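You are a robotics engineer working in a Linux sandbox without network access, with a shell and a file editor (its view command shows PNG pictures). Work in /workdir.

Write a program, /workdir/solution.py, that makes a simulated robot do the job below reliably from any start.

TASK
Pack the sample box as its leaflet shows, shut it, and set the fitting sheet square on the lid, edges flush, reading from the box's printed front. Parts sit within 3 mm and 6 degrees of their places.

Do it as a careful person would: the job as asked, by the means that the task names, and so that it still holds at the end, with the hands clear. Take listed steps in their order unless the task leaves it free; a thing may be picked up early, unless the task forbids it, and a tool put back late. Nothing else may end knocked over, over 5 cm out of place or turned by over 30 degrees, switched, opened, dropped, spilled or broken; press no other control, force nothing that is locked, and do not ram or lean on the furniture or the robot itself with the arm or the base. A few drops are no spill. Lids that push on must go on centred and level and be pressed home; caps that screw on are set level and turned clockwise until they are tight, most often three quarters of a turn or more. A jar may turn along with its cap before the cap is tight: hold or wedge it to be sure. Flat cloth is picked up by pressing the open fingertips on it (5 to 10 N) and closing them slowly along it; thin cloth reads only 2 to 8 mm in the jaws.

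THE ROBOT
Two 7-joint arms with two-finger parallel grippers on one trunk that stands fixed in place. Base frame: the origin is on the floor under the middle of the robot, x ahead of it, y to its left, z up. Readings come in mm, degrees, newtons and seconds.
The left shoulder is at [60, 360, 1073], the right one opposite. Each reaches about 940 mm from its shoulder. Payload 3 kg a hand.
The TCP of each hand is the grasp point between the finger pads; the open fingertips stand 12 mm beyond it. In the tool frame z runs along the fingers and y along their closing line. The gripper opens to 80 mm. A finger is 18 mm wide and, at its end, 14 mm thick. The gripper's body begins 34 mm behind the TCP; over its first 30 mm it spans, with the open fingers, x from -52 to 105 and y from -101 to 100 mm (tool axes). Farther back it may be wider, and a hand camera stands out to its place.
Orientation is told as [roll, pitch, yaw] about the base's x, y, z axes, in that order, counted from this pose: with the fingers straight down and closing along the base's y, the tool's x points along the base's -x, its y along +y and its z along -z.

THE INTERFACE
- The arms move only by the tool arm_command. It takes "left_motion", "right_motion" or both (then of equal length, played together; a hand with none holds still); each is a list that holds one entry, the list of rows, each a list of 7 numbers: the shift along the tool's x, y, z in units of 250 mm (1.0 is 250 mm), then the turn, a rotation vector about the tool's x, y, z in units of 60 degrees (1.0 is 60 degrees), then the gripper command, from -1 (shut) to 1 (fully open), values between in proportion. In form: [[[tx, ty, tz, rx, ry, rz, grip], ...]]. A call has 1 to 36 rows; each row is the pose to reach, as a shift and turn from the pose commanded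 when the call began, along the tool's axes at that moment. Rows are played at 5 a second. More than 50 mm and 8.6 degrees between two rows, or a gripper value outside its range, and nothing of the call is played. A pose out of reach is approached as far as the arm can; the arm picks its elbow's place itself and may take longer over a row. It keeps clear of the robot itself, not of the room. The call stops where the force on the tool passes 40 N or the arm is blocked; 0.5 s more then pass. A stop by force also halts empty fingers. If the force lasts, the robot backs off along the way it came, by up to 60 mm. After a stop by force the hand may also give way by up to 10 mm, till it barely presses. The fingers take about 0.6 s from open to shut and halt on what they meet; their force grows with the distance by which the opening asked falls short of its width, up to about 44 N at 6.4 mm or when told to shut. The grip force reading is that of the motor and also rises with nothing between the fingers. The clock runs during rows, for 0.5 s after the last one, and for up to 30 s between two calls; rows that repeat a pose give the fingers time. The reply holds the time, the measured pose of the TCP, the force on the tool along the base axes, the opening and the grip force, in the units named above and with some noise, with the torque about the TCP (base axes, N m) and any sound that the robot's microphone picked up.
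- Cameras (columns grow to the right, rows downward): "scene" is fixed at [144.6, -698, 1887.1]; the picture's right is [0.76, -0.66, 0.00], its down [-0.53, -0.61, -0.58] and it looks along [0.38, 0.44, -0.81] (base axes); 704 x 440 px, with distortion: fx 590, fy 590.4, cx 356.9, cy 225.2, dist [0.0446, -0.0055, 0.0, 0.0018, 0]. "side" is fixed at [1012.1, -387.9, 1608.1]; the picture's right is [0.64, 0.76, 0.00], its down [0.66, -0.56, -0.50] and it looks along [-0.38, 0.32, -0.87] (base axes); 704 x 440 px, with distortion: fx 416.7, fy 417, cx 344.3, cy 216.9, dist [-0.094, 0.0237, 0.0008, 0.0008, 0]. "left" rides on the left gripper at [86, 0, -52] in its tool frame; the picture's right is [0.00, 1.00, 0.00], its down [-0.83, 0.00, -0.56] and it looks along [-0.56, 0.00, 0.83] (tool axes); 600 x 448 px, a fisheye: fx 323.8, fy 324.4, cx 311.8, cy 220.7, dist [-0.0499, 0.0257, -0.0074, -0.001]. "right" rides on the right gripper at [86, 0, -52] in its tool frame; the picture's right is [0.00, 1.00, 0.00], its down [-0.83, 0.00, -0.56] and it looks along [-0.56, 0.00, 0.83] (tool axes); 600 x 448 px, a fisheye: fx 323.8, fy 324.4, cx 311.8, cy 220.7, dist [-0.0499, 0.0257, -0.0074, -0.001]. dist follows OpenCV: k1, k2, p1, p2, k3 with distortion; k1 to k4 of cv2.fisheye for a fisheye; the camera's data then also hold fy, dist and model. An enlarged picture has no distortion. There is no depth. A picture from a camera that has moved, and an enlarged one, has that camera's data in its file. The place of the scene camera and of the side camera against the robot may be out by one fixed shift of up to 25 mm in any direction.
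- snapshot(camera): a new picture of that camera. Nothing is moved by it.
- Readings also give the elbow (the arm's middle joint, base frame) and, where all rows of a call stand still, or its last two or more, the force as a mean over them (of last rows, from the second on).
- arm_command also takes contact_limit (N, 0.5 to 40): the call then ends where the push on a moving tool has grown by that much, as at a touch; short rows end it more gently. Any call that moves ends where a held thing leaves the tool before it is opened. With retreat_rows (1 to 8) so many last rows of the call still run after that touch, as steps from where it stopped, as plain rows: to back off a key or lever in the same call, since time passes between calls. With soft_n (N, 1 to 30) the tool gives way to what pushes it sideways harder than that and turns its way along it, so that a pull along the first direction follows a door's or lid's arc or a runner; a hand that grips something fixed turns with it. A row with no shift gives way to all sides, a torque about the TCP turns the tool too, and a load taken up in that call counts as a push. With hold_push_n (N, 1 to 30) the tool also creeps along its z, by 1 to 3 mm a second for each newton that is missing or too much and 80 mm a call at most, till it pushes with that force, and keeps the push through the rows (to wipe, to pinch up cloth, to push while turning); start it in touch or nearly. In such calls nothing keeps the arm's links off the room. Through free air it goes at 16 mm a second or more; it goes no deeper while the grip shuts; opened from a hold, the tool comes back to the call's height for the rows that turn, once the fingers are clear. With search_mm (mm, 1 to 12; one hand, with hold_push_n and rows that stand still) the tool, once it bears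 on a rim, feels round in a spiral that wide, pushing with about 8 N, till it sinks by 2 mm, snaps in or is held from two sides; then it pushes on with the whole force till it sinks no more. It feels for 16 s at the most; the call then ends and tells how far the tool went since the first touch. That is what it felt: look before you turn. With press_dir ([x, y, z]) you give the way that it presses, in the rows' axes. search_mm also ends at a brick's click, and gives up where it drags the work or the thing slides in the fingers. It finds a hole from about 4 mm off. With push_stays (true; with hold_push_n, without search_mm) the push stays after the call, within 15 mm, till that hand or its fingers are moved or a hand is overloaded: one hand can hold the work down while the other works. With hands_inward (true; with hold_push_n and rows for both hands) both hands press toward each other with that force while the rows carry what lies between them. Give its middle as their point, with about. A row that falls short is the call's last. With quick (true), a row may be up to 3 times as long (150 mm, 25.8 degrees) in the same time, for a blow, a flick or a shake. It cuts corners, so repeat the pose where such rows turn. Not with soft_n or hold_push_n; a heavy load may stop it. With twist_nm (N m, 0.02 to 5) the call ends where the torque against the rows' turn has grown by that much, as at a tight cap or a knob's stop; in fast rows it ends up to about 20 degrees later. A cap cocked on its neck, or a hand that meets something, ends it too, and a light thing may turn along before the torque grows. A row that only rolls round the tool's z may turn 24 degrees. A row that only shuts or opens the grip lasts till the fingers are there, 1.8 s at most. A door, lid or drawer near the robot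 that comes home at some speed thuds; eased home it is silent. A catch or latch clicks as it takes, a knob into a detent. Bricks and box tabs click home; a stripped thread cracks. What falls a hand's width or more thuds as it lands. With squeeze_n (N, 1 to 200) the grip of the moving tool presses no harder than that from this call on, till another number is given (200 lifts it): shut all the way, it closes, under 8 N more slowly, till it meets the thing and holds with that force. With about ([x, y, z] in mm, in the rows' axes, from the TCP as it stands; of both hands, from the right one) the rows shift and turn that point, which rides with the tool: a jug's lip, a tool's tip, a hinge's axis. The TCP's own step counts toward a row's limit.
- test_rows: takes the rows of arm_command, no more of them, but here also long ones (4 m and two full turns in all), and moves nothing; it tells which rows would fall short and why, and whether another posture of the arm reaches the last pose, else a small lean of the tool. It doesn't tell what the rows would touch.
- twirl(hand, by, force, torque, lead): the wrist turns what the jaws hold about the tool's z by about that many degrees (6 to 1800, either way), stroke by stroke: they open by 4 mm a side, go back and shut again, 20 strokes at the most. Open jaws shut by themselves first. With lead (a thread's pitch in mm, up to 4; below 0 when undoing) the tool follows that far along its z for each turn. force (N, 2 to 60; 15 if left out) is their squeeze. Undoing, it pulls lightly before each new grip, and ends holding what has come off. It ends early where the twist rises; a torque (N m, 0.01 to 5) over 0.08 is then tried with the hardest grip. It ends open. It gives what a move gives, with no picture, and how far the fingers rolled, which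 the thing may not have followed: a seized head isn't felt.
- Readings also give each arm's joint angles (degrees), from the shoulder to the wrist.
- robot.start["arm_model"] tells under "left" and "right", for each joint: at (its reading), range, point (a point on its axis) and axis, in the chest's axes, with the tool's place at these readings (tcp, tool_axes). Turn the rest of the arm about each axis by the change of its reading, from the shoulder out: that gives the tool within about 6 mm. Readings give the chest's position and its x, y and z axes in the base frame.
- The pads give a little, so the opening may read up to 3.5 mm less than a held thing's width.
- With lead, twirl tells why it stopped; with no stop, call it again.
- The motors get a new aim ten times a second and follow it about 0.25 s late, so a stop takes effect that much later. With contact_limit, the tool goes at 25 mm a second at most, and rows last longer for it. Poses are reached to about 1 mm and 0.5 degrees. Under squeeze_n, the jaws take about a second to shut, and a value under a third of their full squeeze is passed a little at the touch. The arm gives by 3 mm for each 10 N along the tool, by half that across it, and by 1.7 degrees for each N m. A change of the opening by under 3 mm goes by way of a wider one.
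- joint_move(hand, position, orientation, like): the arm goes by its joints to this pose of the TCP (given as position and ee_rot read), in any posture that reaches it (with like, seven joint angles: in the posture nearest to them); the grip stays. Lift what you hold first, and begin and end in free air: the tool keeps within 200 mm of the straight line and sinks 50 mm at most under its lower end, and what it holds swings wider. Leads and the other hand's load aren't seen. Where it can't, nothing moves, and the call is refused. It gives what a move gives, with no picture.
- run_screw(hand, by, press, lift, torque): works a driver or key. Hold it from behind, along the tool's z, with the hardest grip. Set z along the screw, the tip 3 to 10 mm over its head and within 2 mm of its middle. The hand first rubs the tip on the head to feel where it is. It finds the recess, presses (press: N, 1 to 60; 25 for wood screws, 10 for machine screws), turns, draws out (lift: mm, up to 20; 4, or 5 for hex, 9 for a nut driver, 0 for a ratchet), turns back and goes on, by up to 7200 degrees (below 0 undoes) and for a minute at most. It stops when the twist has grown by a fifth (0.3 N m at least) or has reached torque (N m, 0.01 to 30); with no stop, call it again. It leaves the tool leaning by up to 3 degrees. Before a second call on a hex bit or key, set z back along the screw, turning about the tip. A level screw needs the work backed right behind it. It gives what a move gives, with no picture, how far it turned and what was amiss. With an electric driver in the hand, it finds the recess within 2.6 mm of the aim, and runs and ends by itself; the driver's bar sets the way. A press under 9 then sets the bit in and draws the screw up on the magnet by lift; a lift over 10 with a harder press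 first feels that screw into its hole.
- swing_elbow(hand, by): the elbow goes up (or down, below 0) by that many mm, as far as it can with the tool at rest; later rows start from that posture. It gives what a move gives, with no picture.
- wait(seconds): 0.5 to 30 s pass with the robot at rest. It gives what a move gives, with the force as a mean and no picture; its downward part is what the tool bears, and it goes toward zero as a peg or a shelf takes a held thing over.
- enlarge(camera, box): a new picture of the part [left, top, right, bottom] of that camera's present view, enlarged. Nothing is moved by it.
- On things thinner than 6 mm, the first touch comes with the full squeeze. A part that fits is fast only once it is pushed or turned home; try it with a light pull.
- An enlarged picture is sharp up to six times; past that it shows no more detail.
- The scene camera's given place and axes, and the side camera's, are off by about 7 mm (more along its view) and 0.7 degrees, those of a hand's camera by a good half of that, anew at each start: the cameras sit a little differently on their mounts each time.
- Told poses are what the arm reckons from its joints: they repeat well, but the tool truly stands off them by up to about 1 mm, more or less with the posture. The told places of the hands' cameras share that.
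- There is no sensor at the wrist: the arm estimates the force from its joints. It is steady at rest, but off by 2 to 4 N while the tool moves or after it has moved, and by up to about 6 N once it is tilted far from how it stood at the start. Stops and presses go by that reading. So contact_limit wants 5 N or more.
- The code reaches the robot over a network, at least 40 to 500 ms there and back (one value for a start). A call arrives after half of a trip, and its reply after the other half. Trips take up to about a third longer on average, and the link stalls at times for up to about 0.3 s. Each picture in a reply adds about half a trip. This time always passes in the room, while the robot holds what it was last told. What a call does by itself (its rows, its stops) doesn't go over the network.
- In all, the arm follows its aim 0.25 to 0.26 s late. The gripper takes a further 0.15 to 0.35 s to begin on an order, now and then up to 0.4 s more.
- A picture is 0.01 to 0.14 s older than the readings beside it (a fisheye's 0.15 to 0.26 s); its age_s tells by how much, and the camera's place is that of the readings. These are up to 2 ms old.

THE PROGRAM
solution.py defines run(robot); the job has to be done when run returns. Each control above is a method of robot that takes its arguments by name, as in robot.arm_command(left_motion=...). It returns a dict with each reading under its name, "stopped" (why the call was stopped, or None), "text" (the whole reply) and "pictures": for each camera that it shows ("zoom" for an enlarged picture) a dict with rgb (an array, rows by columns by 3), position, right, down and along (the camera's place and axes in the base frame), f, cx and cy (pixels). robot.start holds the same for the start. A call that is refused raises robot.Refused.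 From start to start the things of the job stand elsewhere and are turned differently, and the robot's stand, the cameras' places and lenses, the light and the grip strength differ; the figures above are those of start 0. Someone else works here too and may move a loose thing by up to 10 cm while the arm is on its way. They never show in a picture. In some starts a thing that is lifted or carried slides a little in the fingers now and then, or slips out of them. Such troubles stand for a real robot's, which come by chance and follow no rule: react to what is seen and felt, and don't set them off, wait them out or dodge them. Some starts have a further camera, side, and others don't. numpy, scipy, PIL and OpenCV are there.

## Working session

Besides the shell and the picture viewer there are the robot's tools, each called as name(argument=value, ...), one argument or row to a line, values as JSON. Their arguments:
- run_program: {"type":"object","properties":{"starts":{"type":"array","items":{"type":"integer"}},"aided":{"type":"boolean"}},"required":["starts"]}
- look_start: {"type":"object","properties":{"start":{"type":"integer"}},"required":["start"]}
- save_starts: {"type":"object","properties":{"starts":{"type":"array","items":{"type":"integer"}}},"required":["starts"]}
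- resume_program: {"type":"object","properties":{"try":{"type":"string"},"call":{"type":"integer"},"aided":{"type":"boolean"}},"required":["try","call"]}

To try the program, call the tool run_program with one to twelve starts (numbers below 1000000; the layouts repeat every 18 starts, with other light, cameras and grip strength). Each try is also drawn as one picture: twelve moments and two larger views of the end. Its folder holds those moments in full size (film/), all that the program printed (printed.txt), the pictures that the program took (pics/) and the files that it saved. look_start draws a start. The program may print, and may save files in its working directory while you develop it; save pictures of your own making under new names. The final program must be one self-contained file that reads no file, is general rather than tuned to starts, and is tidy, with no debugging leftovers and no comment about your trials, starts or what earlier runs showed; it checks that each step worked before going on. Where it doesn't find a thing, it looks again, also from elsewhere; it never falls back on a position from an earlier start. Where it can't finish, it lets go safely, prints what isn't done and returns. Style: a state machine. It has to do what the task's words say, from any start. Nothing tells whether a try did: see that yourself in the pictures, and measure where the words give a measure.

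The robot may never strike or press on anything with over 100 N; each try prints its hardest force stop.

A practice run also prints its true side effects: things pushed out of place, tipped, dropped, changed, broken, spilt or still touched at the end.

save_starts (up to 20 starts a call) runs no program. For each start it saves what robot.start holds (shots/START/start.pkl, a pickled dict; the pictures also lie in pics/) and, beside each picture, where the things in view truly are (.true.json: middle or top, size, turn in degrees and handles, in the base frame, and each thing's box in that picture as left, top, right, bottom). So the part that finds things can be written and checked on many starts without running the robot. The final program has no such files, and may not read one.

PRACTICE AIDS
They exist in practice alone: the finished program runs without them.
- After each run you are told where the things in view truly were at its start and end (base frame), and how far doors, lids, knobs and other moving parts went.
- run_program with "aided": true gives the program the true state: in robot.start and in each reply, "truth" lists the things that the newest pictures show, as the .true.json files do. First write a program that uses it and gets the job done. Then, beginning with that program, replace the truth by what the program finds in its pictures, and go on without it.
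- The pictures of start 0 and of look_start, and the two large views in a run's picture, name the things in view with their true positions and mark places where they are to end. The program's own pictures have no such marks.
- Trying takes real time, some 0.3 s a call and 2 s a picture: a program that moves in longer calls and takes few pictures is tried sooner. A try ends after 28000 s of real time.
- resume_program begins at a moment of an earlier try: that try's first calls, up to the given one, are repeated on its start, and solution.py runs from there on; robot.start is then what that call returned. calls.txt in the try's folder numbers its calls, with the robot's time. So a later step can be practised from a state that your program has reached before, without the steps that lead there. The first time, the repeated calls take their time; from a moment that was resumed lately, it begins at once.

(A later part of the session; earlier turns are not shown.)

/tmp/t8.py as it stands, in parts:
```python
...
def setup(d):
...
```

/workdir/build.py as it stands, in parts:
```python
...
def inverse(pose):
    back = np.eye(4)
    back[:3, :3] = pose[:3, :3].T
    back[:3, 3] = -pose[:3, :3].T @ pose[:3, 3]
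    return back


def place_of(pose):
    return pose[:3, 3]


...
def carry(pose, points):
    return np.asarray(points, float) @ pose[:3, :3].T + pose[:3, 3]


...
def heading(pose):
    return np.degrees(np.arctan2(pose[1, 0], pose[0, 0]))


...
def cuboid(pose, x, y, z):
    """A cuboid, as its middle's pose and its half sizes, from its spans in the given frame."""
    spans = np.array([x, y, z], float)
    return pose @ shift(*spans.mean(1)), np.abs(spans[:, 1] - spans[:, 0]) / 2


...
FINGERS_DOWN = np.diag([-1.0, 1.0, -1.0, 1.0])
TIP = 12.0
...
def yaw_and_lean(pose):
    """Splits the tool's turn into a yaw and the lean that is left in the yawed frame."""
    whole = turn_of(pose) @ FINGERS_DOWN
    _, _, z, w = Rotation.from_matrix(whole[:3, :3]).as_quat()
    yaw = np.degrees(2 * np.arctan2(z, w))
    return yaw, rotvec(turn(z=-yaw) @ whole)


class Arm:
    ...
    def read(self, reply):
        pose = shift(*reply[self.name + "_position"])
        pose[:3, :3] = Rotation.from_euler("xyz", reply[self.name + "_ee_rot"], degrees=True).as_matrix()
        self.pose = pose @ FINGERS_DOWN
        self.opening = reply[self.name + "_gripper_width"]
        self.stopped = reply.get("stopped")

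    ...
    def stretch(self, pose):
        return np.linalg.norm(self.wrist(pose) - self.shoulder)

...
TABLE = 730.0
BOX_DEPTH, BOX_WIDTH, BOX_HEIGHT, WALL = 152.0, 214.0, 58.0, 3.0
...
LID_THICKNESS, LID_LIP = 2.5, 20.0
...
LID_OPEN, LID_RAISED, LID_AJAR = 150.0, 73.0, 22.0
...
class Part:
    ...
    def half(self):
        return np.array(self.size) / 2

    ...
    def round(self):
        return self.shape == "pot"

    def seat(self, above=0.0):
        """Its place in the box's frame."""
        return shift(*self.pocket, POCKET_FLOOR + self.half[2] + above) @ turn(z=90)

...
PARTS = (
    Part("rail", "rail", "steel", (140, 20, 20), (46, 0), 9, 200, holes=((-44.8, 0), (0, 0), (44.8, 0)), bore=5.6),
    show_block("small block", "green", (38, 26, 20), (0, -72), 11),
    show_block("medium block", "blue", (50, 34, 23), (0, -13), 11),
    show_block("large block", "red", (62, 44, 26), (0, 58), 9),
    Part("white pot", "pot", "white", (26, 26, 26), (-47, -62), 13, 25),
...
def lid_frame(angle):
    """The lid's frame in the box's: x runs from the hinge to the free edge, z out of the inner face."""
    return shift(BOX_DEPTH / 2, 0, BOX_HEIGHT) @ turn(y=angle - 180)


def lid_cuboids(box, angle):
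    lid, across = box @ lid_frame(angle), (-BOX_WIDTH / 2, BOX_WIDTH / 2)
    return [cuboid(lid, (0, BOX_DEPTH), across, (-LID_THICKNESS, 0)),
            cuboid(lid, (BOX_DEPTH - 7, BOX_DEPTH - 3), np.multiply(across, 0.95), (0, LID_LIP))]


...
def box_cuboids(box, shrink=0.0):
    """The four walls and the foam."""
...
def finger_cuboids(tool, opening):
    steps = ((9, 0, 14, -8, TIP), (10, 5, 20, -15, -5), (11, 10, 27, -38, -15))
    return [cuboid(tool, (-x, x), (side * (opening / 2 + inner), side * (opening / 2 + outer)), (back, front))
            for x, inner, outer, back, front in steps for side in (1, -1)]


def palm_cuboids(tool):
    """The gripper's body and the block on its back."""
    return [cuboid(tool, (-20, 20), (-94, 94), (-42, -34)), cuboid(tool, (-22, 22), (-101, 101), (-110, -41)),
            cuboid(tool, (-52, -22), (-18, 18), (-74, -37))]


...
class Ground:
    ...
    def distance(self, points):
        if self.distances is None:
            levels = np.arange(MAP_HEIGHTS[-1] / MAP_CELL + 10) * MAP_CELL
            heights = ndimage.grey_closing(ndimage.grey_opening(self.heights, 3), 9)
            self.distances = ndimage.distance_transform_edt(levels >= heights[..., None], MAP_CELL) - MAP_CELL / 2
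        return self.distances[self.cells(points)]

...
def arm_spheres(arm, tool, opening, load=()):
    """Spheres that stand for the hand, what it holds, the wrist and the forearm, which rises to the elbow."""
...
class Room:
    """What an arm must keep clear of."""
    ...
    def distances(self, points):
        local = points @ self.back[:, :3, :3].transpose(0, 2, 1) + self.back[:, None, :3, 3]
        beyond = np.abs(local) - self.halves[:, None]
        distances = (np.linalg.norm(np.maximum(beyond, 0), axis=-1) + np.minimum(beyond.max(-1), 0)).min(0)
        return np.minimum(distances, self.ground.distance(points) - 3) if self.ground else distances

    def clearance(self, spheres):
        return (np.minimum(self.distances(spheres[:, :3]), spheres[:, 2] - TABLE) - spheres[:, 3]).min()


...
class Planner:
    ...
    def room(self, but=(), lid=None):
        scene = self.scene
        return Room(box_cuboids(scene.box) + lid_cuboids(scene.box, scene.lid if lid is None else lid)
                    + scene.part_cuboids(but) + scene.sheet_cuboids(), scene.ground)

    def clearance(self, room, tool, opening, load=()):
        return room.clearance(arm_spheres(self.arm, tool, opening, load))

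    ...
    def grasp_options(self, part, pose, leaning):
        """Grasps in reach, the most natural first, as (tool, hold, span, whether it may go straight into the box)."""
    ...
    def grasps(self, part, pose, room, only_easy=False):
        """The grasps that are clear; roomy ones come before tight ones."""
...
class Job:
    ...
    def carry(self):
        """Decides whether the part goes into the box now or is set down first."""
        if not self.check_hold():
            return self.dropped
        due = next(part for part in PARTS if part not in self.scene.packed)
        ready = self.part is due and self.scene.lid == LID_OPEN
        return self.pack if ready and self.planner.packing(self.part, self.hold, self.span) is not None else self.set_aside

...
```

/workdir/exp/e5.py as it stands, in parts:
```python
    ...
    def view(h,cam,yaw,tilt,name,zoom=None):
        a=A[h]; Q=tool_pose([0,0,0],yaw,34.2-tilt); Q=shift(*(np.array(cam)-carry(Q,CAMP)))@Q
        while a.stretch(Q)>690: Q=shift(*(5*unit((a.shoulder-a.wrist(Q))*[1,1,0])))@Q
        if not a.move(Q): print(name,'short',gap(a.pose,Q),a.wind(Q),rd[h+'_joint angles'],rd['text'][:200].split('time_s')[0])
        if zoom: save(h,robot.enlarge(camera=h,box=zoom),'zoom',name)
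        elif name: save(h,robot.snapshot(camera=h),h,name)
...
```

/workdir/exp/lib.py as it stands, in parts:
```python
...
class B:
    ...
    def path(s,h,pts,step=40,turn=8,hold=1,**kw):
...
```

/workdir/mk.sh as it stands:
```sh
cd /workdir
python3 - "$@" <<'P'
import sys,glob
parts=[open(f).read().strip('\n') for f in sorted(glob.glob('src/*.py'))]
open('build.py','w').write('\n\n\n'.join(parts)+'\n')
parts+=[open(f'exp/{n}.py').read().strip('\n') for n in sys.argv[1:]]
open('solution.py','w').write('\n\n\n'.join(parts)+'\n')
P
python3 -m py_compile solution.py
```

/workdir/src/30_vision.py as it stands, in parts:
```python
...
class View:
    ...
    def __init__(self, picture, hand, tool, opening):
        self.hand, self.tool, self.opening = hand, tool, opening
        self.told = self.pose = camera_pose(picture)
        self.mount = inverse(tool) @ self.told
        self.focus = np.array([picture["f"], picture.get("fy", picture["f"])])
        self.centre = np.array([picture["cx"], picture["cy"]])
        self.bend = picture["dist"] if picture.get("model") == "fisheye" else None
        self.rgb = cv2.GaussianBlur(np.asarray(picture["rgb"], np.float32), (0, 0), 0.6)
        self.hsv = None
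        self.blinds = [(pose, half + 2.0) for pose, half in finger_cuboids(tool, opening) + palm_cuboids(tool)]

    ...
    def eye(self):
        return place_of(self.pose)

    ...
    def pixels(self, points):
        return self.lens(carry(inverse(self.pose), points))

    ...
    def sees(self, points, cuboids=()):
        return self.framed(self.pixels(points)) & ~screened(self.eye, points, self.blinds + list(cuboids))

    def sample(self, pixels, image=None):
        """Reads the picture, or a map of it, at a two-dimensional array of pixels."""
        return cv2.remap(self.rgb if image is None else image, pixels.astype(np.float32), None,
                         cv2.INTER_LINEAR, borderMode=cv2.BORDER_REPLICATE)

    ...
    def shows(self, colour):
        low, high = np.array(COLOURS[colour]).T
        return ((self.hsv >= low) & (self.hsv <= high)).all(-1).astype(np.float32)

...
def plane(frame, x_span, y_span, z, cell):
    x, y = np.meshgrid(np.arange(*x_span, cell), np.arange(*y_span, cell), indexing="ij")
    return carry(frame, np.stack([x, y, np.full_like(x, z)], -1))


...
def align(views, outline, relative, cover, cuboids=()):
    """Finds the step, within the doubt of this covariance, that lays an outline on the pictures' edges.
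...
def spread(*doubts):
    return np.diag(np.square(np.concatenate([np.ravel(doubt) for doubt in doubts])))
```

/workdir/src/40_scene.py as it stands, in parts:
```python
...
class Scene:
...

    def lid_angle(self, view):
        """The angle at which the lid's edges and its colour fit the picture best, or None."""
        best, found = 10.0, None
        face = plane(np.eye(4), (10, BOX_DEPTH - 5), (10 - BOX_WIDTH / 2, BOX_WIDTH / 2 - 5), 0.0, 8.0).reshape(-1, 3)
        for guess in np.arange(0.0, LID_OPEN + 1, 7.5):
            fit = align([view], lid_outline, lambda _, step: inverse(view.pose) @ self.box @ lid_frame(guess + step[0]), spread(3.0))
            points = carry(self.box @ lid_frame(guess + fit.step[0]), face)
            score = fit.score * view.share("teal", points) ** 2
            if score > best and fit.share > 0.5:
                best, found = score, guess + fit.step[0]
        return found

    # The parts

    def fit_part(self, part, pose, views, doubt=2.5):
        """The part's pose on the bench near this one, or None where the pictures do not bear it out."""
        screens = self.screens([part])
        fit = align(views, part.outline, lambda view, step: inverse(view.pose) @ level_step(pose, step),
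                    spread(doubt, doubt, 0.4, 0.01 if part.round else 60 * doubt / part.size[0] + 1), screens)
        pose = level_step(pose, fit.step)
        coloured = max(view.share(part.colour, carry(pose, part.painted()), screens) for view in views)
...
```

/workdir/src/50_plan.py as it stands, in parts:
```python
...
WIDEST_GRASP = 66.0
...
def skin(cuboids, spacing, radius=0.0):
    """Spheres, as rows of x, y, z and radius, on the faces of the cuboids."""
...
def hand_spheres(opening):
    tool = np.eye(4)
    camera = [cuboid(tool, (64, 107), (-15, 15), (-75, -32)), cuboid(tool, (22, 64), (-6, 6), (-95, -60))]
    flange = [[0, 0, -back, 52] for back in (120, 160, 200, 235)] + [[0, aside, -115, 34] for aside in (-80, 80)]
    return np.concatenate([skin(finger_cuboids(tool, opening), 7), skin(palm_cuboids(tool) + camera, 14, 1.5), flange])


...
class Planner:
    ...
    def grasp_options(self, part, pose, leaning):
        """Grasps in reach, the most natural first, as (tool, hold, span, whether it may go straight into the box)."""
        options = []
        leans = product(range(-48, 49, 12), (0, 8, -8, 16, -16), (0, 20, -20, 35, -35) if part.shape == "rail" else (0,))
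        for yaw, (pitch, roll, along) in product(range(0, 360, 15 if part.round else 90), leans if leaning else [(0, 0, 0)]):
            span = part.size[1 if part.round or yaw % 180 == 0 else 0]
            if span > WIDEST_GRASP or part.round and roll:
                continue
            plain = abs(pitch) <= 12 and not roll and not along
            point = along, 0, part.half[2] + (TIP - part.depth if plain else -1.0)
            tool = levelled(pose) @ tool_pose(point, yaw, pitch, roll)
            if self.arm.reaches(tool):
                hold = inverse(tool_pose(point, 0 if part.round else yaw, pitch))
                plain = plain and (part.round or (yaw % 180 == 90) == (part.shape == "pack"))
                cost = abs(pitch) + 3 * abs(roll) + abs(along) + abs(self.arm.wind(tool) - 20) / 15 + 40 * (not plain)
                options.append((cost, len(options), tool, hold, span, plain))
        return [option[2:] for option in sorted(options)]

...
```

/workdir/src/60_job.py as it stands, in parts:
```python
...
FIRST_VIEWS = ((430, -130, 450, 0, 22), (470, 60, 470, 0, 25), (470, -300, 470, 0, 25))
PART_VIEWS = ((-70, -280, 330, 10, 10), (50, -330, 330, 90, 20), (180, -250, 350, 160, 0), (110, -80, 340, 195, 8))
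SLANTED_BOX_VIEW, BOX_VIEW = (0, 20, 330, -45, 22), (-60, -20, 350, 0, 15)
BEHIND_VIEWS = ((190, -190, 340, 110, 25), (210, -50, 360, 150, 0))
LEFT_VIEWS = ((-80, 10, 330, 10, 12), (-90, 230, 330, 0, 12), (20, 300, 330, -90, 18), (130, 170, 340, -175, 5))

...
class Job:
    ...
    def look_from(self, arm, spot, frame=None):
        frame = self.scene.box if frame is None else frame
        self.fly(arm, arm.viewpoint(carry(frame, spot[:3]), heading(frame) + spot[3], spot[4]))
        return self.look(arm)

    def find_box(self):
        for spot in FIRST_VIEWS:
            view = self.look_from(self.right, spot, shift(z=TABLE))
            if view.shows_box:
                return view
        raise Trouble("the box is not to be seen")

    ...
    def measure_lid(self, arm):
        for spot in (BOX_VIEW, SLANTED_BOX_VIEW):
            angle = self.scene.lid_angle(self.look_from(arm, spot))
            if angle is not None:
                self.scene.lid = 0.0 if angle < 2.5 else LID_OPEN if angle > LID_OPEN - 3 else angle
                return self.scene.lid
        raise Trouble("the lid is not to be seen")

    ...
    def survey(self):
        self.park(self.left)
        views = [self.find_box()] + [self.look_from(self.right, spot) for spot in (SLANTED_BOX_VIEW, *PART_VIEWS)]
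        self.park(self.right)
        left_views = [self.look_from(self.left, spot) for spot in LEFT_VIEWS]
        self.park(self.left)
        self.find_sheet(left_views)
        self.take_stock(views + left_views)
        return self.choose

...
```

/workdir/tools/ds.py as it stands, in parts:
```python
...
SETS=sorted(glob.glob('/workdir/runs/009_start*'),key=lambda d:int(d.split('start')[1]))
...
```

```bash
cd /workdir && cat tools/ds.py tools/truth.py tools/mont.py; ls exp tools runs | head -80; python3 /tmp/t7.py
```

```text
import sys; sys.path[:0]=['/workdir','/workdir/tools']
import json,glob,time,cv2,numpy as np
from build import *
from cam import loadpic
NAMES=dict(zip(['sample rail','small show block','medium show block','large show block','white cap pot','orange seal pack','yellow grease pot'],PARTS))
TN={p:n for n,p in NAMES.items()}
SETS=sorted(glob.glob('/workdir/runs/009_start*'),key=lambda d:int(d.split('start')[1]))
def loadview(path,hand=None):
    p=loadpic(path); n=path.split('/')[-1]
    return View(p,hand or p.get('hand') or ('left' if n[0]=='L' else 'right'),np.array(p['tool']),p['width'])
def T(d): return json.load(open(d+'/T.json'))
def truepose(t,part=None):
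    return shift(*t['centre'][:2],TABLE+part.half[2])@turn(z=t['yaw'])
def truebox(T):
    t=T['white sample box']; return shift(*t['centre'][:2],TABLE)@turn(z=t['yaw']+90)
def draw(view,items,scale=2,img=None,cuboids=()):
    im=cv2.resize(view.rgb[:,:,::-1].clip(0,255).astype(np.uint8),None,fx=scale,fy=scale,interpolation=cv2.INTER_CUBIC) if img is None else img
    for pose,outline,col in items:
        e=outline(carry(inverse(pose),view.eye)); P=carry(pose,e[:,0]); P=P[view.sees(P,cuboids)]
        for u in (view.pixels(P)+.5)*scale-.5: cv2.circle(im,(int(u[0]*16),int(u[1]*16)),16,col,-1,cv2.LINE_AA,4)
    return im
import json,glob,pickle
def truth(s):
    T={}
    for f in glob.glob(f'/workdir/shots/{s}/pics/*.true.json'):
        for t in json.load(open(f))['things']:
            T.setdefault(t['name'],t)
    return T
def start(s): return pickle.load(open(f'/workdir/shots/{s}/start.pkl','rb'))
import sys,cv2,numpy as np
out,cols,sc=sys.argv[1],int(sys.argv[2]),float(sys.argv[3])
ims=[cv2.imread(f) for f in sys.argv[4:]]
ims=[cv2.resize(i,None,fx=sc,fy=sc,interpolation=cv2.INTER_AREA if sc<1 else cv2.INTER_CUBIC) for i in ims]
H=max(i.shape[0] for i in ims);W=max(i.shape[1] for i in ims)
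ims=[cv2.copyMakeBorder(i,0,H-i.shape[0],0,W-i.shape[1],0) for i in ims]
for i,f in zip(ims,sys.argv[4:]): cv2.putText(i,f.split('/')[-1][:-4],(4,14),0,.45,(255,0,255),1)
while len(ims)%cols: ims.append(ims[0]*0)
cv2.imwrite(out,np.vstack([np.hstack(ims[k:k+cols]) for k in range(0,len(ims),cols)]))
exp:
dbg.py
e1.py
e2.py
e3.py
e4.py
e5.py
lib.py

runs:
002_start0
003_start0
004_start0
005_start0
006_start0
007_start0
008_start1
008_start11
009_start1
009_start10
009_start13
009_start16
009_start17
009_start2
009_start3
009_start4
009_start6
009_start7

tools:
cam.py
ds.py
measure_box.py
mont.py
truth.py
1 sheet [-0.8  0.2  1. ] 0.2 lid [-1, np.float64(150.4), -1] missing [] 7.8s
    | rail NONE | sma [0 0] p4 z27 l0 y90 | med [0 0] p8 z26 l0 y90 | LID lar [-8  0] p6 stage | white pot NONE | ora [0 0] p8 stage | yel [0 0] p8 z26 l0 y180
2 sheet [0.2 0.5 1.5] 0.5 lid [np.float64(148.0), np.float64(150.1), np.float64(150.3)] missing [] 7.3s
    | rai [  0 -12] p8 z31 l7 y91 | small block NONE | med [ 0 12] p4 z26 l0 y90 | lar [ 0 12] p8 z31 l0 y90 | whi [0 0] p8 z26 l0 y180 | ora [0 0] p8 stage | yel [0 0] p8 z26 l0 y180
3 sheet [-0.1 -0.2  0.9] 0.1 lid [np.float64(152.3), np.float64(150.6), -1] missing ['small block'] 7.7s
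    | rai [ 0 12] p8 z31 l7 y89 | small block NONE | med [  0 -12] p8 z26 l0 y90 | lar [  0 -12] p8 z31 l0 y90 | whi [  0 -12] p4 z26 l0 y180 | ora [0 0] p8 z26 l0 y180 | yel [0 0] p8 z26 l0 y180
4 sheet [-0.8  0.1  0.9] -0.0 lid [-1, np.float64(149.7), -1] missing [] 7.4s
    | LID rai [0 0] p8 stage | sma [ 0 12] p4 stage | med [0 0] p8 stage | lar [ -8 -12] p6 stage | whi [0 0] p8 z26 l0 y180 | ora [0 0] p8 z26 l0 y180 | yellow pot NONE
6 sheet [-0.5  0.5  0.8] -0.4 lid [-1, np.float64(149.0), np.float64(148.5)] missing ['medium block'] 8.0s
    | rai [ 0 48] p4 stage | sma [ 0 36] p4 stage | medium block NONE | lar [  0 -12] p8 z31 l0 y90 | whi [0 0] p8 z26 l0 y180 | ora [ 0 12] p8 z26 l0 y180 | yel [0 0] p8 z26 l0 y180
7 sheet [-0.7 -0.2  0.4] -0.1 lid [np.float64(151.9), np.float64(150.1), -1] missing [] 7.6s
    | rail NONE | sma [0 0] p8 z27 l0 y90 | med [0 0] p8 z26 l0 y90 | LID lar [  0 -12] p8 z31 l0 y90 | white pot NONE | ora [  0 -12] p8 z26 l0 y180 | yel [0 0] p8 z26 l0 y180
10 sheet [-0.2  1.1  1.2] -0.0 lid [-1, np.float64(151.3), -1] missing [] 7.7s
    | rai [ 0 36] p4 stage | small block NONE | medium block NONE | lar [ 0 12] p8 z31 l0 y90 | white pot NONE | ora [ 0 12] p8 z26 l0 y180 | yel [0 0] p8 z26 l0 y180
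13 sheet [0.3 0.1 0.5] -0.2 lid [np.float64(148.9), np.float64(153.7), -1] missing [] 8.0s
    | rail NONE | sma [0 0] p8 z27 l0 y90 | med [ 0 48] p4 stage | lar [0 0] p8 z30 l0 y90 | whi [ 0 12] p8 z26 l0 y180 | ora [  0 -12] p4 z26 l0 y180 | LID yel [  0 -24] p4 stage
16 sheet [-1.2 -0.1  1.2] 0.3 lid [-1, np.float64(149.8), np.float64(150.1)] missing [] 7.9s
    | LID rai [8 0] p6 stage | sma [0 0] p8 z27 l0 y90 | med [0 0] p8 z26 l0 y90 | lar [0 0] p4 z30 l0 y90 | whi [0 0] p8 z26 l0 y180 | ora [0 0] p8 z26 l0 y180 | yel [  0 -24] p8 stage
17 sheet [-0.2 -0.2  1.2] 0.2 lid [np.float64(144.4), np.float64(150.5), np.float64(149.7)] missing [] 7.6s
    | rail NONE | sma [ 0 12] p8 stage | med [ 0 24] p8 stage | lar [0 0] p8 stage | whi [0 0] p8 z26 l0 y180 | ora [0 0] p8 stage | yel [0 0] p8 z26 l0 y180
```

View /workdir/start0/pics/000_scene.png

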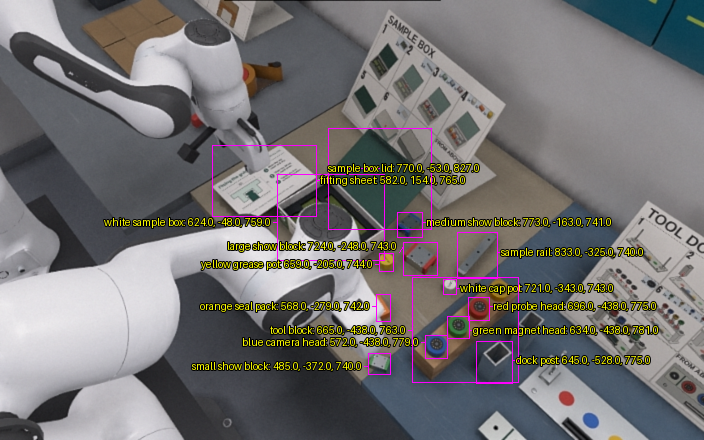

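```bash
cd /workdir && cp /tmp/t7.py tools/t7.py; cp /tmp/t8.py tools/t8.py; cat > tools/t9.py <<'E'
import sys; sys.path.insert(0,'/workdir/tools')
from t8 import *
import pickle,os
def cached(d):
    return setup(d)
def why(j,p,tool,jaws,lid):
    sc=j.scene; S=arm_spheres(j.right,tool,jaws); L=carry(inverse(tool),S[:,:3])
    items={'box':Room(box_cuboids(sc.box)),'lid':Room(lid_cuboids(sc.box,lid))}
    for q,po in sc.loose.items():
        if q is not p: items[q.name[:3]]=Room([(po,q.half)])
    D={k:r.distances(S[:,:3])-S[:,3] for k,r in items.items()}
    D['ground']=sc.ground.distance(S[:,:3])-3-S[:,3]; D['table']=S[:,2]-TABLE-S[:,3]
    o=[]
    for k,v in D.items():
        i=v.argmin()
        if v[i]<5: o.append(f'{k} {v[i]:.0f}@{L[i].round().astype(int).tolist()}'+(f'b{carry(inverse(sc.box),S[i,:3]).round().astype(int).tolist()}' if k=='ground' else ''))
    return ' ; '.join(o)
if __name__=='__main__':
  for d in SETS:
    j,views,Tt=setup(d); sc=j.scene; print('==',d[-7:], 'box',sc.state[12:].round())
    for p in PARTS:
        pose=sc.loose[p]; g=next(j.planner.grasps(p,pose,j.planner.room([p]),True),None)
        if g is None:
            print(p.name,carry(inverse(sc.box),place_of(pose)).round(),round(heading(inverse(sc.box)@pose)),'base',place_of(pose).round())
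            ops=[o for o in j.planner.grasp_options(p,pose,False) if o[4-1]]
            if not ops: print('    out of reach', j.right.stretch(pose@FINGERS_DOWN))
            best=sorted(ops,key=lambda o:-j.planner.clearance(j.planner.room([p]),o[0],o[2]+16))[:2]
            for tool,hold,span,plain in best: print('    ',round(yaw_and_lean(tool)[0]),why(j,p,tool,span+16,150))
        del sc.loose[p]; sc.packed[p]=p.seat()
E
python3 tools/t9.py
```

```text
== _start1 box [685.  90. 730. -10.]
rail [ 187. -225.   10.] 6 base [ 829. -165.  740.]
    out of reach 716.7021230948424
small block [  28. -225.   10.] 72 base [ 673. -137.  740.]
     62 ora 2@[10, 41, -5] ; ground 4@[107, -15, -75]b[9, -331, 96]
large block [ 111. -155.   13.] 107 base [767. -82. 743.]
     97 lid -4@[0, -80, -115]
white pot [ 209. -273.   12.] 0 base [ 842. -216.  743.]
    out of reach 718.1662590165228
orange pack [ -29. -204.   12.] 100 base [ 620. -106.  742.]
     -1 box -1@[-20, 94, -34]
     179 box -1@[20, -94, -34]
== _start2 box [644.  -8. 730.  -8.]
rail [ 182. -184.   10.] 139 base [ 801. -214.  740.]
     131 lid -3@[0, -80, -115]
     -49 lid -3@[0, 80, -115]
small block [  69. -298.   10.] 76 base [ 673. -313.  740.]
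     68 ground -33@[93, 53, -207]b[-4, -375, 228]
medium block [ -36. -247.   12.] 83 base [ 575. -248.  742.]
     75 ground -2@[107, -15, -64]b[-35, -355, 88]
large block [  55. -222.   13.] 97 base [ 670. -235.  743.]
     89 ground -16@[77, 73, -207]b[-8, -307, 236]
orange pack [ -57. -176.   12.] 78 base [ 564. -175.  742.]
     160 box -1@[-20, -67, -34]
     -20 box -1@[20, 67, -34]
== _start3 box [579. -34. 730.  -2.]
rail [ 198. -192.   10.] 163 base [ 771. -232.  740.]
     -19 lid -17@[0, 80, -115]
     161 lid -17@[0, -80, -115] ; ground -2@[107, -15, -75]b[304, -210, 98]
small block [187.  50.  10.] 91 base [767.  10. 740.]
    out of reach 721.0596821996589
medium block [  57. -305.   11.] 102 base [ 628. -341.  741.]
     -80 ground -2@[-52, -18, -74]b[50, -360, 98]
     100 ground -8@[64, -15, -75]b[85, -365, 99]
large block [  81. -171.   13.] 114 base [ 655. -208.  743.]
     112 lid 2@[-22, -101, -82]
     -68 box 2@[75, -5, -32] ; lid 2@[22, 101, -82]
white pot [ -62. -346.   13.] 0 base [ 507. -378.  743.]
     -2 ground 1@[-52, -18, -74]b[-10, -364, 99]
     178 ground -2@[64, 15, -75]b[2, -361, 100]
== _start4 box [584. -50. 730.  -3.]
rail [231. -81.  10.] 72 base [ 812. -141.  740.]
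     69 lid -27@[0, 0, -120] ; ground -15@[0, -80, -115]b[307, -106, 138]
small block [ 235. -244.   10.] 154 base [ 809. -304.  740.]
     152 ground -18@[-42, 98, -207]b[155, -314, 228]
     -28 ground -18@[42, -98, -207]b[155, -314, 228]
medium block [ -86. -171.   12.] 137 base [ 491. -217.  741.]
     134 box -1@[7, -94, -34]
     -46 box -1@[-7, 94, -34]
large block [ 131. -158.   13.] 120 base [ 708. -214.  743.]
     118 lid -18@[0, -80, -115]
     -62 box 1@[86, -15, -32] ; lid -18@[0, 80, -115]
yellow pot [  81. -309.   14.] 0 base [ 651. -362.  743.]
     72 ground -22@[0, 0, -120]b[81, -309, 147]
     87 ground -22@[0, 0, -120]b[81, -309, 147]
== _start6 box [621. -53. 730.  -1.]
rail [ 211. -274.   10.] 136 base [ 830. -330.  740.]
     136 ground -30@[-17, 105, -207]b[126, -339, 230]
     -44 ground -30@[17, -105, -207]b[126, -339, 230]
small block [  61. -263.   10.] 68 base [ 680. -317.  740.]
     68 ground -37@[93, 52, -207]b[-22, -330, 228]
medium block [156. -44.  12.] -147 base [777. -99. 742.]
     32 box -3@[107, -5, -32] ; lid -24@[0, -80, -115]
large block [  17. -165.   13.] 56 base [ 637. -219.  743.]
     55 box 4@[-7, 94, -34]
orange pack [-137.  -85.   12.] 65 base [ 483. -137.  742.]
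     -26 box 1@[-20, 94, -34]
     154 box -1@[64, -15, -32]
== _start7 box [576. -79. 730.   2.]
rail [ 254. -271.   10.] 41 base [ 840. -341.  740.]
     43 ground -8@[96, -15, -43]b[192, -346, 66]
large block [179. -64.  13.] 130 base [ 757. -137.  743.]
     132 lid -39@[0, 0, -120]
     -48 lid -39@[0, 0, -120]
white pot [ -18. -295.   13.] 0 base [ 568. -375.  743.]
     92 ground -20@[0, 0, -120]b[-18, -295, 145]
     107 ground -20@[0, 0, -120]b[-18, -295, 145]
orange pack [ -58. -166.   12.] 20 base [ 524. -247.  742.]
     112 box 4@[-52, -18, -37]
     -68 box -2@[64, 5, -32]
== start10 box [596. -51. 730.  11.]
rail [ 143. -292.   10.] 78 base [ 791. -311.  739.]
     89 ground -50@[67, 83, -207]b[48, -341, 230]
     269 ground -50@[-67, -83, -207]b[48, -341, 230]
small block [ -55. -292.   10.] 114 base [ 597. -349.  739.]
     125 ground -8@[20, 81, -42]b[-120, -343, 63]
     -55 ground -8@[-20, -81, -42]b[-120, -343, 63]
medium block [ 220. -285.   11.] 74 base [ 866. -290.  741.]
    out of reach 731.8515123429092
large block [  52. -233.   13.] 27 base [ 690. -271.  742.]
     38 ground -10@[106, -9, -207]b[-39, -289, 236]
white pot [  88. -328.   13.] 0 base [ 744. -357.  742.]
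     71 ground -51@[86, 63, -207]b[-10, -371, 232]
     56 ground -51@[99, 39, -207]b[-10, -371, 232]
orange pack [ -51. -207.   12.] 68 base [ 585. -265.  742.]
     -11 box 4@[20, 94, -34]
     169 box 4@[-20, -94, -34]
== start13 box [608.  49. 730.  -0.]
rail [ 274. -315.    9.] 42 base [ 881. -266.  739.]
    out of reach 748.8589987333695
medium block [ -20. -277.   12.] 165 base [ 587. -227.  742.]
     165 ground -34@[0, 80, -115]b[-41, -354, 139]
     -15 ground -34@[0, -80, -115]b[-41, -354, 139]
white pot [ 168. -242.   12.] 0 base [ 775. -193.  742.]
     60 ground 2@[104, 23, -207]b[96, -320, 231]
     45 ground 2@[106, -5, -207]b[96, -320, 231]
orange pack [-119.  -54.   12.] 120 base [489.  -4. 742.]
     30 box -1@[-20, -54, -34]
     210 box -1@[20, 54, -34]
yellow pot [147. -75.  14.] 0 base [755. -27. 744.]
     45 box 2@[7, 94, -34] ; lid -11@[0, 0, -120]
     30 box -0@[75, 15, -32] ; lid -11@[0, 0, -120]
== start16 box [628.  15. 730.  -6.]
rail [ 184. -104.   11.] 47 base [ 800. -107.  740.]
     41 lid -43@[0, 0, -120]
large block [-132. -143.   13.] 114 base [ 482. -114.  743.]
     108 box 4@[-7, -81, -34]
yellow pot [  55. -312.   14.] 0 base [ 651. -301.  744.]
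     84 ground -9@[0, 0, -120]b[55, -312, 147]
     99 ground -9@[0, 0, -120]b[55, -312, 147]
== start17 box [611.  85. 730.   2.]
rail [173. -84.  10.] 18 base [787.   5. 740.]
    out of reach 736.3760494875246
small block [   3. -221.   10.] 38 base [ 621. -136.  740.]
     39 ground -1@[102, -31, -207]b[-59, -307, 228]
medium block [ 101. -202.   11.] 147 base [ 718. -115.  741.]
     148 lid -3@[-22, -101, -69] ; ground -20@[-6, 106, -207]b[37, -287, 231]
     -32 lid -3@[22, 101, -69] ; ground -20@[6, -106, -207]b[37, -287, 231]
large block [-127.  -68.   13.] 80 base [486.  14. 743.]
     82 box -1@[-11, -51, -26]
orange pack [ -52. -170.   12.] 89 base [564. -86. 742.]
     181 box -0@[20, -67, -34]
     1 box -0@[-20, 67, -34]
```

```bash
cd /workdir && rm -f /tmp/a.png; ls runs/006_start0 runs/007_start0 | head -60; python3 tools/mont.py /tmp/a.png 3 0.8 runs/009_start1/R0.png runs/009_start1/R1.png runs/009_start1/L0.png runs/009_start4/R0.png runs/009_start4/R4.png runs/009_start4/R5.png
```

```text
runs/006_start0:
calls.txt
film
film.png
l0.json
l0.png
pics
printed.txt
s1.json
s1.png
solution.py
t0.json
t0.png
t1.json
t1.png
t2.json
t2.png
t3.json
t3.png
t4.json
t4.png
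t5.json
t5.png
t6.json
t6.png

runs/007_start0:
calls.txt
film
film.png
pics
printed.txt
solution.py
t0.json
t0.png
t1.json
t1.png
u0.json
u0.png
u1.json
u1.png
u2.json
u2.png
u3.json
u3.png
v0.json
v0.png
v1.json
v1.png
v2.json
v2.png
w.json
w.png
```

View /tmp/a.png

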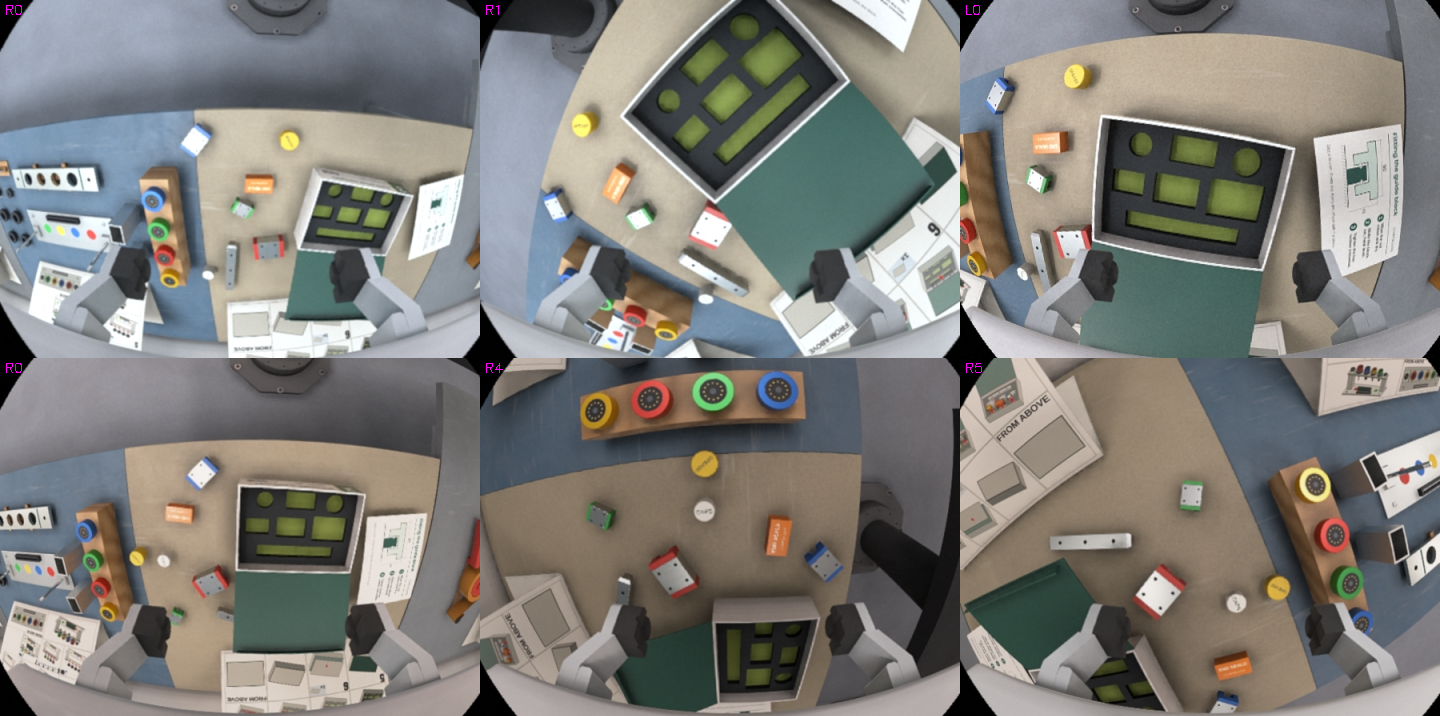

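```bash
cd /workdir && python3 - <<'E'
import re
def sub(f,a,b):
    s=open(f).read(); assert s.count(a)==1,(f,a,s.count(a)); open(f,'w').write(s.replace(a,b))
f='src/40_scene.py'; s=open(f).read()
i=s.index('    def lid_angle'); k=s.index('    # The parts')
s=s[:i]+'''    def lid_angle(self, view):
        """The angle at which the lid covers the most of its colour in the picture, refined on its edges, or None."""
        face = plane(np.eye(4), (2, BOX_DEPTH), (2 - BOX_WIDTH / 2, BOX_WIDTH / 2), -LID_THICKNESS / 2, 4.0).reshape(-1, 3)
        teal = 2 * view.shows("teal") - 1

        def covered(angle):
            lid = self.box @ lid_frame(angle)
            points = carry(lid, face)
            rays = view.eye - points
            areas = 16.0 * view.sees(points) * np.abs(rays @ lid[:3, 2]) / np.linalg.norm(rays, axis=1) ** 3
            return view.sample(view.pixels(points)[None], teal)[0] @ areas

        guess = max(np.arange(0.0, LID_OPEN + 1, 2.0), key=covered)
        fit = align([view], lid_outline, lambda _, step: inverse(view.pose) @ self.box @ lid_frame(guess + step[0]), spread(1.5))
        return guess + fit.step[0] if covered(guess) > 0.025 else None

'''+s[k:]
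open(f,'w').write(s)
sub('src/50_plan.py','''    flange = [[0, 0, -back, 52] for back in (120, 160, 200, 235)] + [[0, aside, -115, 34] for aside in (-80, 80)]
    return np.concatenate([skin(finger_cuboids(tool, opening), 7), skin(palm_cuboids(tool) + camera, 14, 1.5), flange])''',
'''    leads = [cuboid(tool, (-15, 15), (-104, 104), (-130, -110)), cuboid(tool, (-25, 25), (-88, 88), (-158, -120))]
    flange = [[0, 0, -back, radius] for back, radius in ((115, 38), (140, 47), (165, 50), (200, 56), (235, 56))]
    return np.concatenate([skin(finger_cuboids(tool, opening), 7), skin(palm_cuboids(tool) + camera + leads, 14, 1.5), flange])''')
sub('src/50_plan.py','''        for yaw, (pitch, roll, along) in product(range(0, 360, 15 if part.round else 90), leans if leaning else [(0, 0, 0)]):''',
'''        for yaw, (pitch, roll, along), shy in product(range(0, 360, 15 if part.round else 90),
                                                      leans if leaning else [(0, 0, 0)], (0, 4)):''')
sub('src/50_plan.py','''            if span > WIDEST_GRASP or part.round and roll:
                continue
            plain = abs(pitch) <= 12 and not roll and not along
            point = along, 0, part.half[2] + (TIP - part.depth if plain else -1.0)''',
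'''            plain = abs(pitch) <= 12 and not roll and not along
            if span > WIDEST_GRASP or part.round and roll:
                continue
            point = along, 0, part.half[2] + TIP - max((part.depth if plain else 13) - shy, 7)''')
sub('src/50_plan.py','''abs(along) + abs(self.arm.wind''','''abs(along) + shy + abs(self.arm.wind''')
sub('src/60_job.py','''PART_VIEWS = ((-70, -280, 330, 10, 10), (50, -330, 330, 90, 20), (180, -250, 350, 160, 0), (110, -80, 340, 195, 8))
SLANTED_BOX_VIEW, BOX_VIEW = (0, 20, 330, -45, 22), (-60, -20, 350, 0, 15)''',
'''PART_VIEWS = ((-70, -280, 330, 10, 10), (50, -330, 330, 90, 20), (180, -250, 350, 160, 0), (110, -80, 340, 195, 8))
OUTER_VIEW = (60, -490, 420, 90, 22)
SLANTED_BOX_VIEW, BOX_VIEW = (0, 20, 330, -45, 22), (-60, -20, 350, 0, 15)
LID_VIEWS = {"right": (140, -210, 340, 100, 25), "left": (140, 210, 340, -100, 25)}''')
sub('src/60_job.py','''        for spot in (BOX_VIEW, SLANTED_BOX_VIEW):
            angle = self.scene.lid_angle(self.look_from(arm, spot))
            if angle is not None:
                self.scene.lid = 0.0 if angle < 2.5 else LID_OPEN if angle > LID_OPEN - 3 else angle''',
'''        for spot in (LID_VIEWS[arm.name], BOX_VIEW):
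            angle = self.scene.lid_angle(self.look_from(arm, spot))
            if angle is not None:
                self.scene.lid = 0.0 if angle < 2.0 else LID_OPEN if angle > LID_OPEN - 10 else angle''')
sub('src/60_job.py','''        views = [self.find_box()] + [self.look_from(self.right, spot) for spot in (SLANTED_BOX_VIEW, *PART_VIEWS)]
''','''        views = [self.find_box()] + [self.look_from(self.right, spot) for spot in (SLANTED_BOX_VIEW, *PART_VIEWS, OUTER_VIEW)]
''')
sub('src/30_vision.py','''        self.hsv = None
''','''        self.hsv, self.shows_box = None, False
''')
E
sh mk.sh dbg; cat > /tmp/t10.py <<'E'
import sys; sys.path.insert(0,'/workdir/tools')
from t8 import *
for d in SETS[:6]:
    j,views,Tt=setup(d); print([round(float(j.scene.lid_angle(v) or -1),1) for v in views])
E
python3 /tmp/t10.py
```

```text
[148.6, 150.4, -1.0, 150.9, 149.9, 150.4, 145.6, 150.2, 150.6, 150.2]
[147.9, 150.1, -1.0, 151.4, 149.9, 150.6, 148.8, 150.3, 150.5, 150.3]
[152.1, 150.5, -1.0, 150.4, 149.7, 150.2, 142.0, 150.3, 150.2, 150.2]
[112.3, 149.8, -1.0, 150.6, 150.1, 150.5, 147.5, 149.9, 150.3, 150.4]
[104.2, 148.9, -1.0, 149.6, 148.9, 149.8, 145.8, 150.5, 150.6, 150.2]
[151.8, 150.1, -1.0, 150.4, 149.6, 150.1, 144.3, 150.9, 150.7, 150.4]
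```

```bash
cd /workdir && sed -i 's/for spot in (LID_VIEWS\[arm.name\], BOX_VIEW)/for spot in (LID_VIEWS[arm.name], SLANTED_BOX_VIEW)/' src/60_job.py && sh mk.sh dbg
```

```text
(no output)
```

run_program(
  starts=[2],
  aided=true,
)

```text
start 2: the program ran to its end; ended at 326 s after 237 calls; force stops 0; side effects: none; picture: runs/010_start2/film.png
truly, at the start (base frame, mm): white sample box middle [643.0, -8.0, 759.0], turned -98.0 degrees; sample rail middle [800.0, -215.0, 740.0], turned -48.0 degrees; large show block middle [669.0, -236.0, 743.0], turned -90.0 degrees; medium show block middle [574.0, -249.0, 741.0], turned 75.0 degrees; small show block middle [673.0, -314.0, 740.0], turned -111.0 degrees; yellow grease pot middle [486.0, 23.0, 744.0], turned 130.0 degrees; white cap pot middle [467.0, -138.0, 743.0], turned -177.0 degrees; orange seal pack middle [563.0, -176.0, 742.0], turned -110.0 degrees; fitting sheet middle [708.0, 239.0, 765.0], turned -26.0 degrees; blue camera head middle [572.0, -388.0, 779.0], turned -90.0 degrees; green magnet head middle [634.0, -388.0, 781.0], turned -90.0 degrees; red probe head middle [696.0, -388.0, 775.0], turned -90.0 degrees; dock post middle [645.0, -478.0, 775.0], turned -94.0 degrees; tool block middle [665.0, -388.0, 763.0], turned -90.0 degrees; sample box lid middle [788.0, -28.0, 827.0], turned to 150.0 degrees (shut 0.0, open 150.0); yellow nozzle head middle [758.0, -388.0, 776.0], turned -90.0 degrees
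truly, at the end (base frame, mm): white sample box middle [646.0, -8.0, 759.0], turned -97.0 degrees; sample rail middle [689.0, -14.0, 764.0], turned -97.0 degrees; large show block middle [720.0, -231.0, 743.0], turned -150.0 degrees; medium show block middle [574.0, -249.0, 741.0], turned 75.0 degrees; small show block middle [673.0, -314.0, 740.0], turned -111.0 degrees; yellow grease pot middle [486.0, 23.0, 744.0], turned 130.0 degrees; white cap pot middle [467.0, -138.0, 743.0], turned -177.0 degrees; orange seal pack middle [563.0, -176.0, 742.0], turned -110.0 degrees; fitting sheet middle [708.0, 239.0, 765.0], turned -26.0 degrees; blue camera head middle [572.0, -388.0, 779.0], turned -90.0 degrees; green magnet head middle [634.0, -388.0, 781.0], turned -90.0 degrees; dock post middle [645.0, -478.0, 775.0], turned -94.0 degrees; red probe head middle [696.0, -388.0, 775.0], turned -90.0 degrees; tool block middle [665.0, -388.0, 763.0], turned -90.0 degrees
truly, parts that move: sample box lid turns from 0 (shut) to 150 (open) degrees: 150 at the start, 150 to 150 on the way, 150 at the end
68 t=229 pick large block
   v171 no box
#171 t=233 close_on  60 [ 0. -0.  0.] jaws 60.0 out [0. 0. 1.]
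  #178 STOP stopped in row 6 (right hand): the held thing left the tool; the commanded pose is now the measured one
  #178 short right [0.23 0.38] joints [-2.5, 44.8, 15.1, 96.8, -16.5, 40.2, -39.1] F [2.0, 0.8, 1.3] w 0.0
#178 t=244 dropped 
The large block slipped out of the fingers.
#179 t=246 search large block
   find large block [ 103. -211.   13.] v182
#182 t=250 pick large block
   v185 no box
#185 t=257 close_on  60 [ 0. -0.  0.] jaws 60.0 out [0. 0. 1.]
   v193 no box
   v193 held w 43.7 d [-1.53  0.07 -0.48] [ 0.02  0.09 -0.06] 
#193 t=266 set_aside large block
   parking [ 105. -210.   13.] [ 0.    0.   37.22]
   v196 no box
   v196 held w 43.7 d [ 0.12 -0.01 -0.15] [ 0.04  0.03 -0.03] 
  #197 STOP stopped in row 9 (right hand): the force on the tool changed by as much as was asked; the commanded pose now lies on the row's line, as far along as the tool got
  #197 short right [0.57 0.28] joints [2.1, 48.3, 9.8, 95.6, -11.9, 36.8, -11.5] F [1.5, 0.4, -0.2] w 43.7
   v201 no box
#201 t=276 pick large block
   v204 no box
#204 t=281 close_on  30 [ 0. -0.  0.] jaws 60.0 out [0. 0. 1.]
   v212 no box
   v212 held w 43.7 d [-1.32  0.15 -0.02] [-0.03  0.34 -0.02] 
#212 t=291 set_aside large block
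   parking [ 105. -210.   13.] [-0.   -0.   37.22]
   v215 no box
   v215 held w 43.7 d [-0.07  0.03  0.06] [-0.01  0.12 -0.08] 
  #216 STOP stopped in row 9 (right hand): the force on the tool changed by as much as was asked; the commanded pose now lies on the row's line, as far along as the tool got
  #216 short right [0.45 0.06] joints [2.3, 48.2, 9.6, 95.7, -11.8, 36.6, -11.8] F [1.1, -1.0, -1.6] w 43.7
   v220 no box
#220 t=300 pick large block
   v223 no box
#223 t=304 close_on  30 [0. 0. 0.] jaws 60.0 out [0. 0. 1.]
   v231 no box
   v231 held w 43.7 d [-0.56  0.02  0.01] [ 0.13  0.27 -0.04] 
#231 t=314 set_aside large block
Stopped: could not set the large block down
  #232 STOP stopped in row 10 (right hand): the force on the tool changed by as much as was asked; the commanded pose now lies on the row's line, as far along as the tool got
  #232 short right [12.92  0.06] joints [2.6, 48.5, 9.3, 95.0, -11.5, 37.5, -12.0] F [1.6, 0.2, -2.5] w 43.7
Not done: pack the small block, pack the medium block, pack the large block, pack the white pot, pack the orange pack, pack the yellow pot, shut the lid, set the sheet on the lid
calls 237 time 325.8 cpu 54
```

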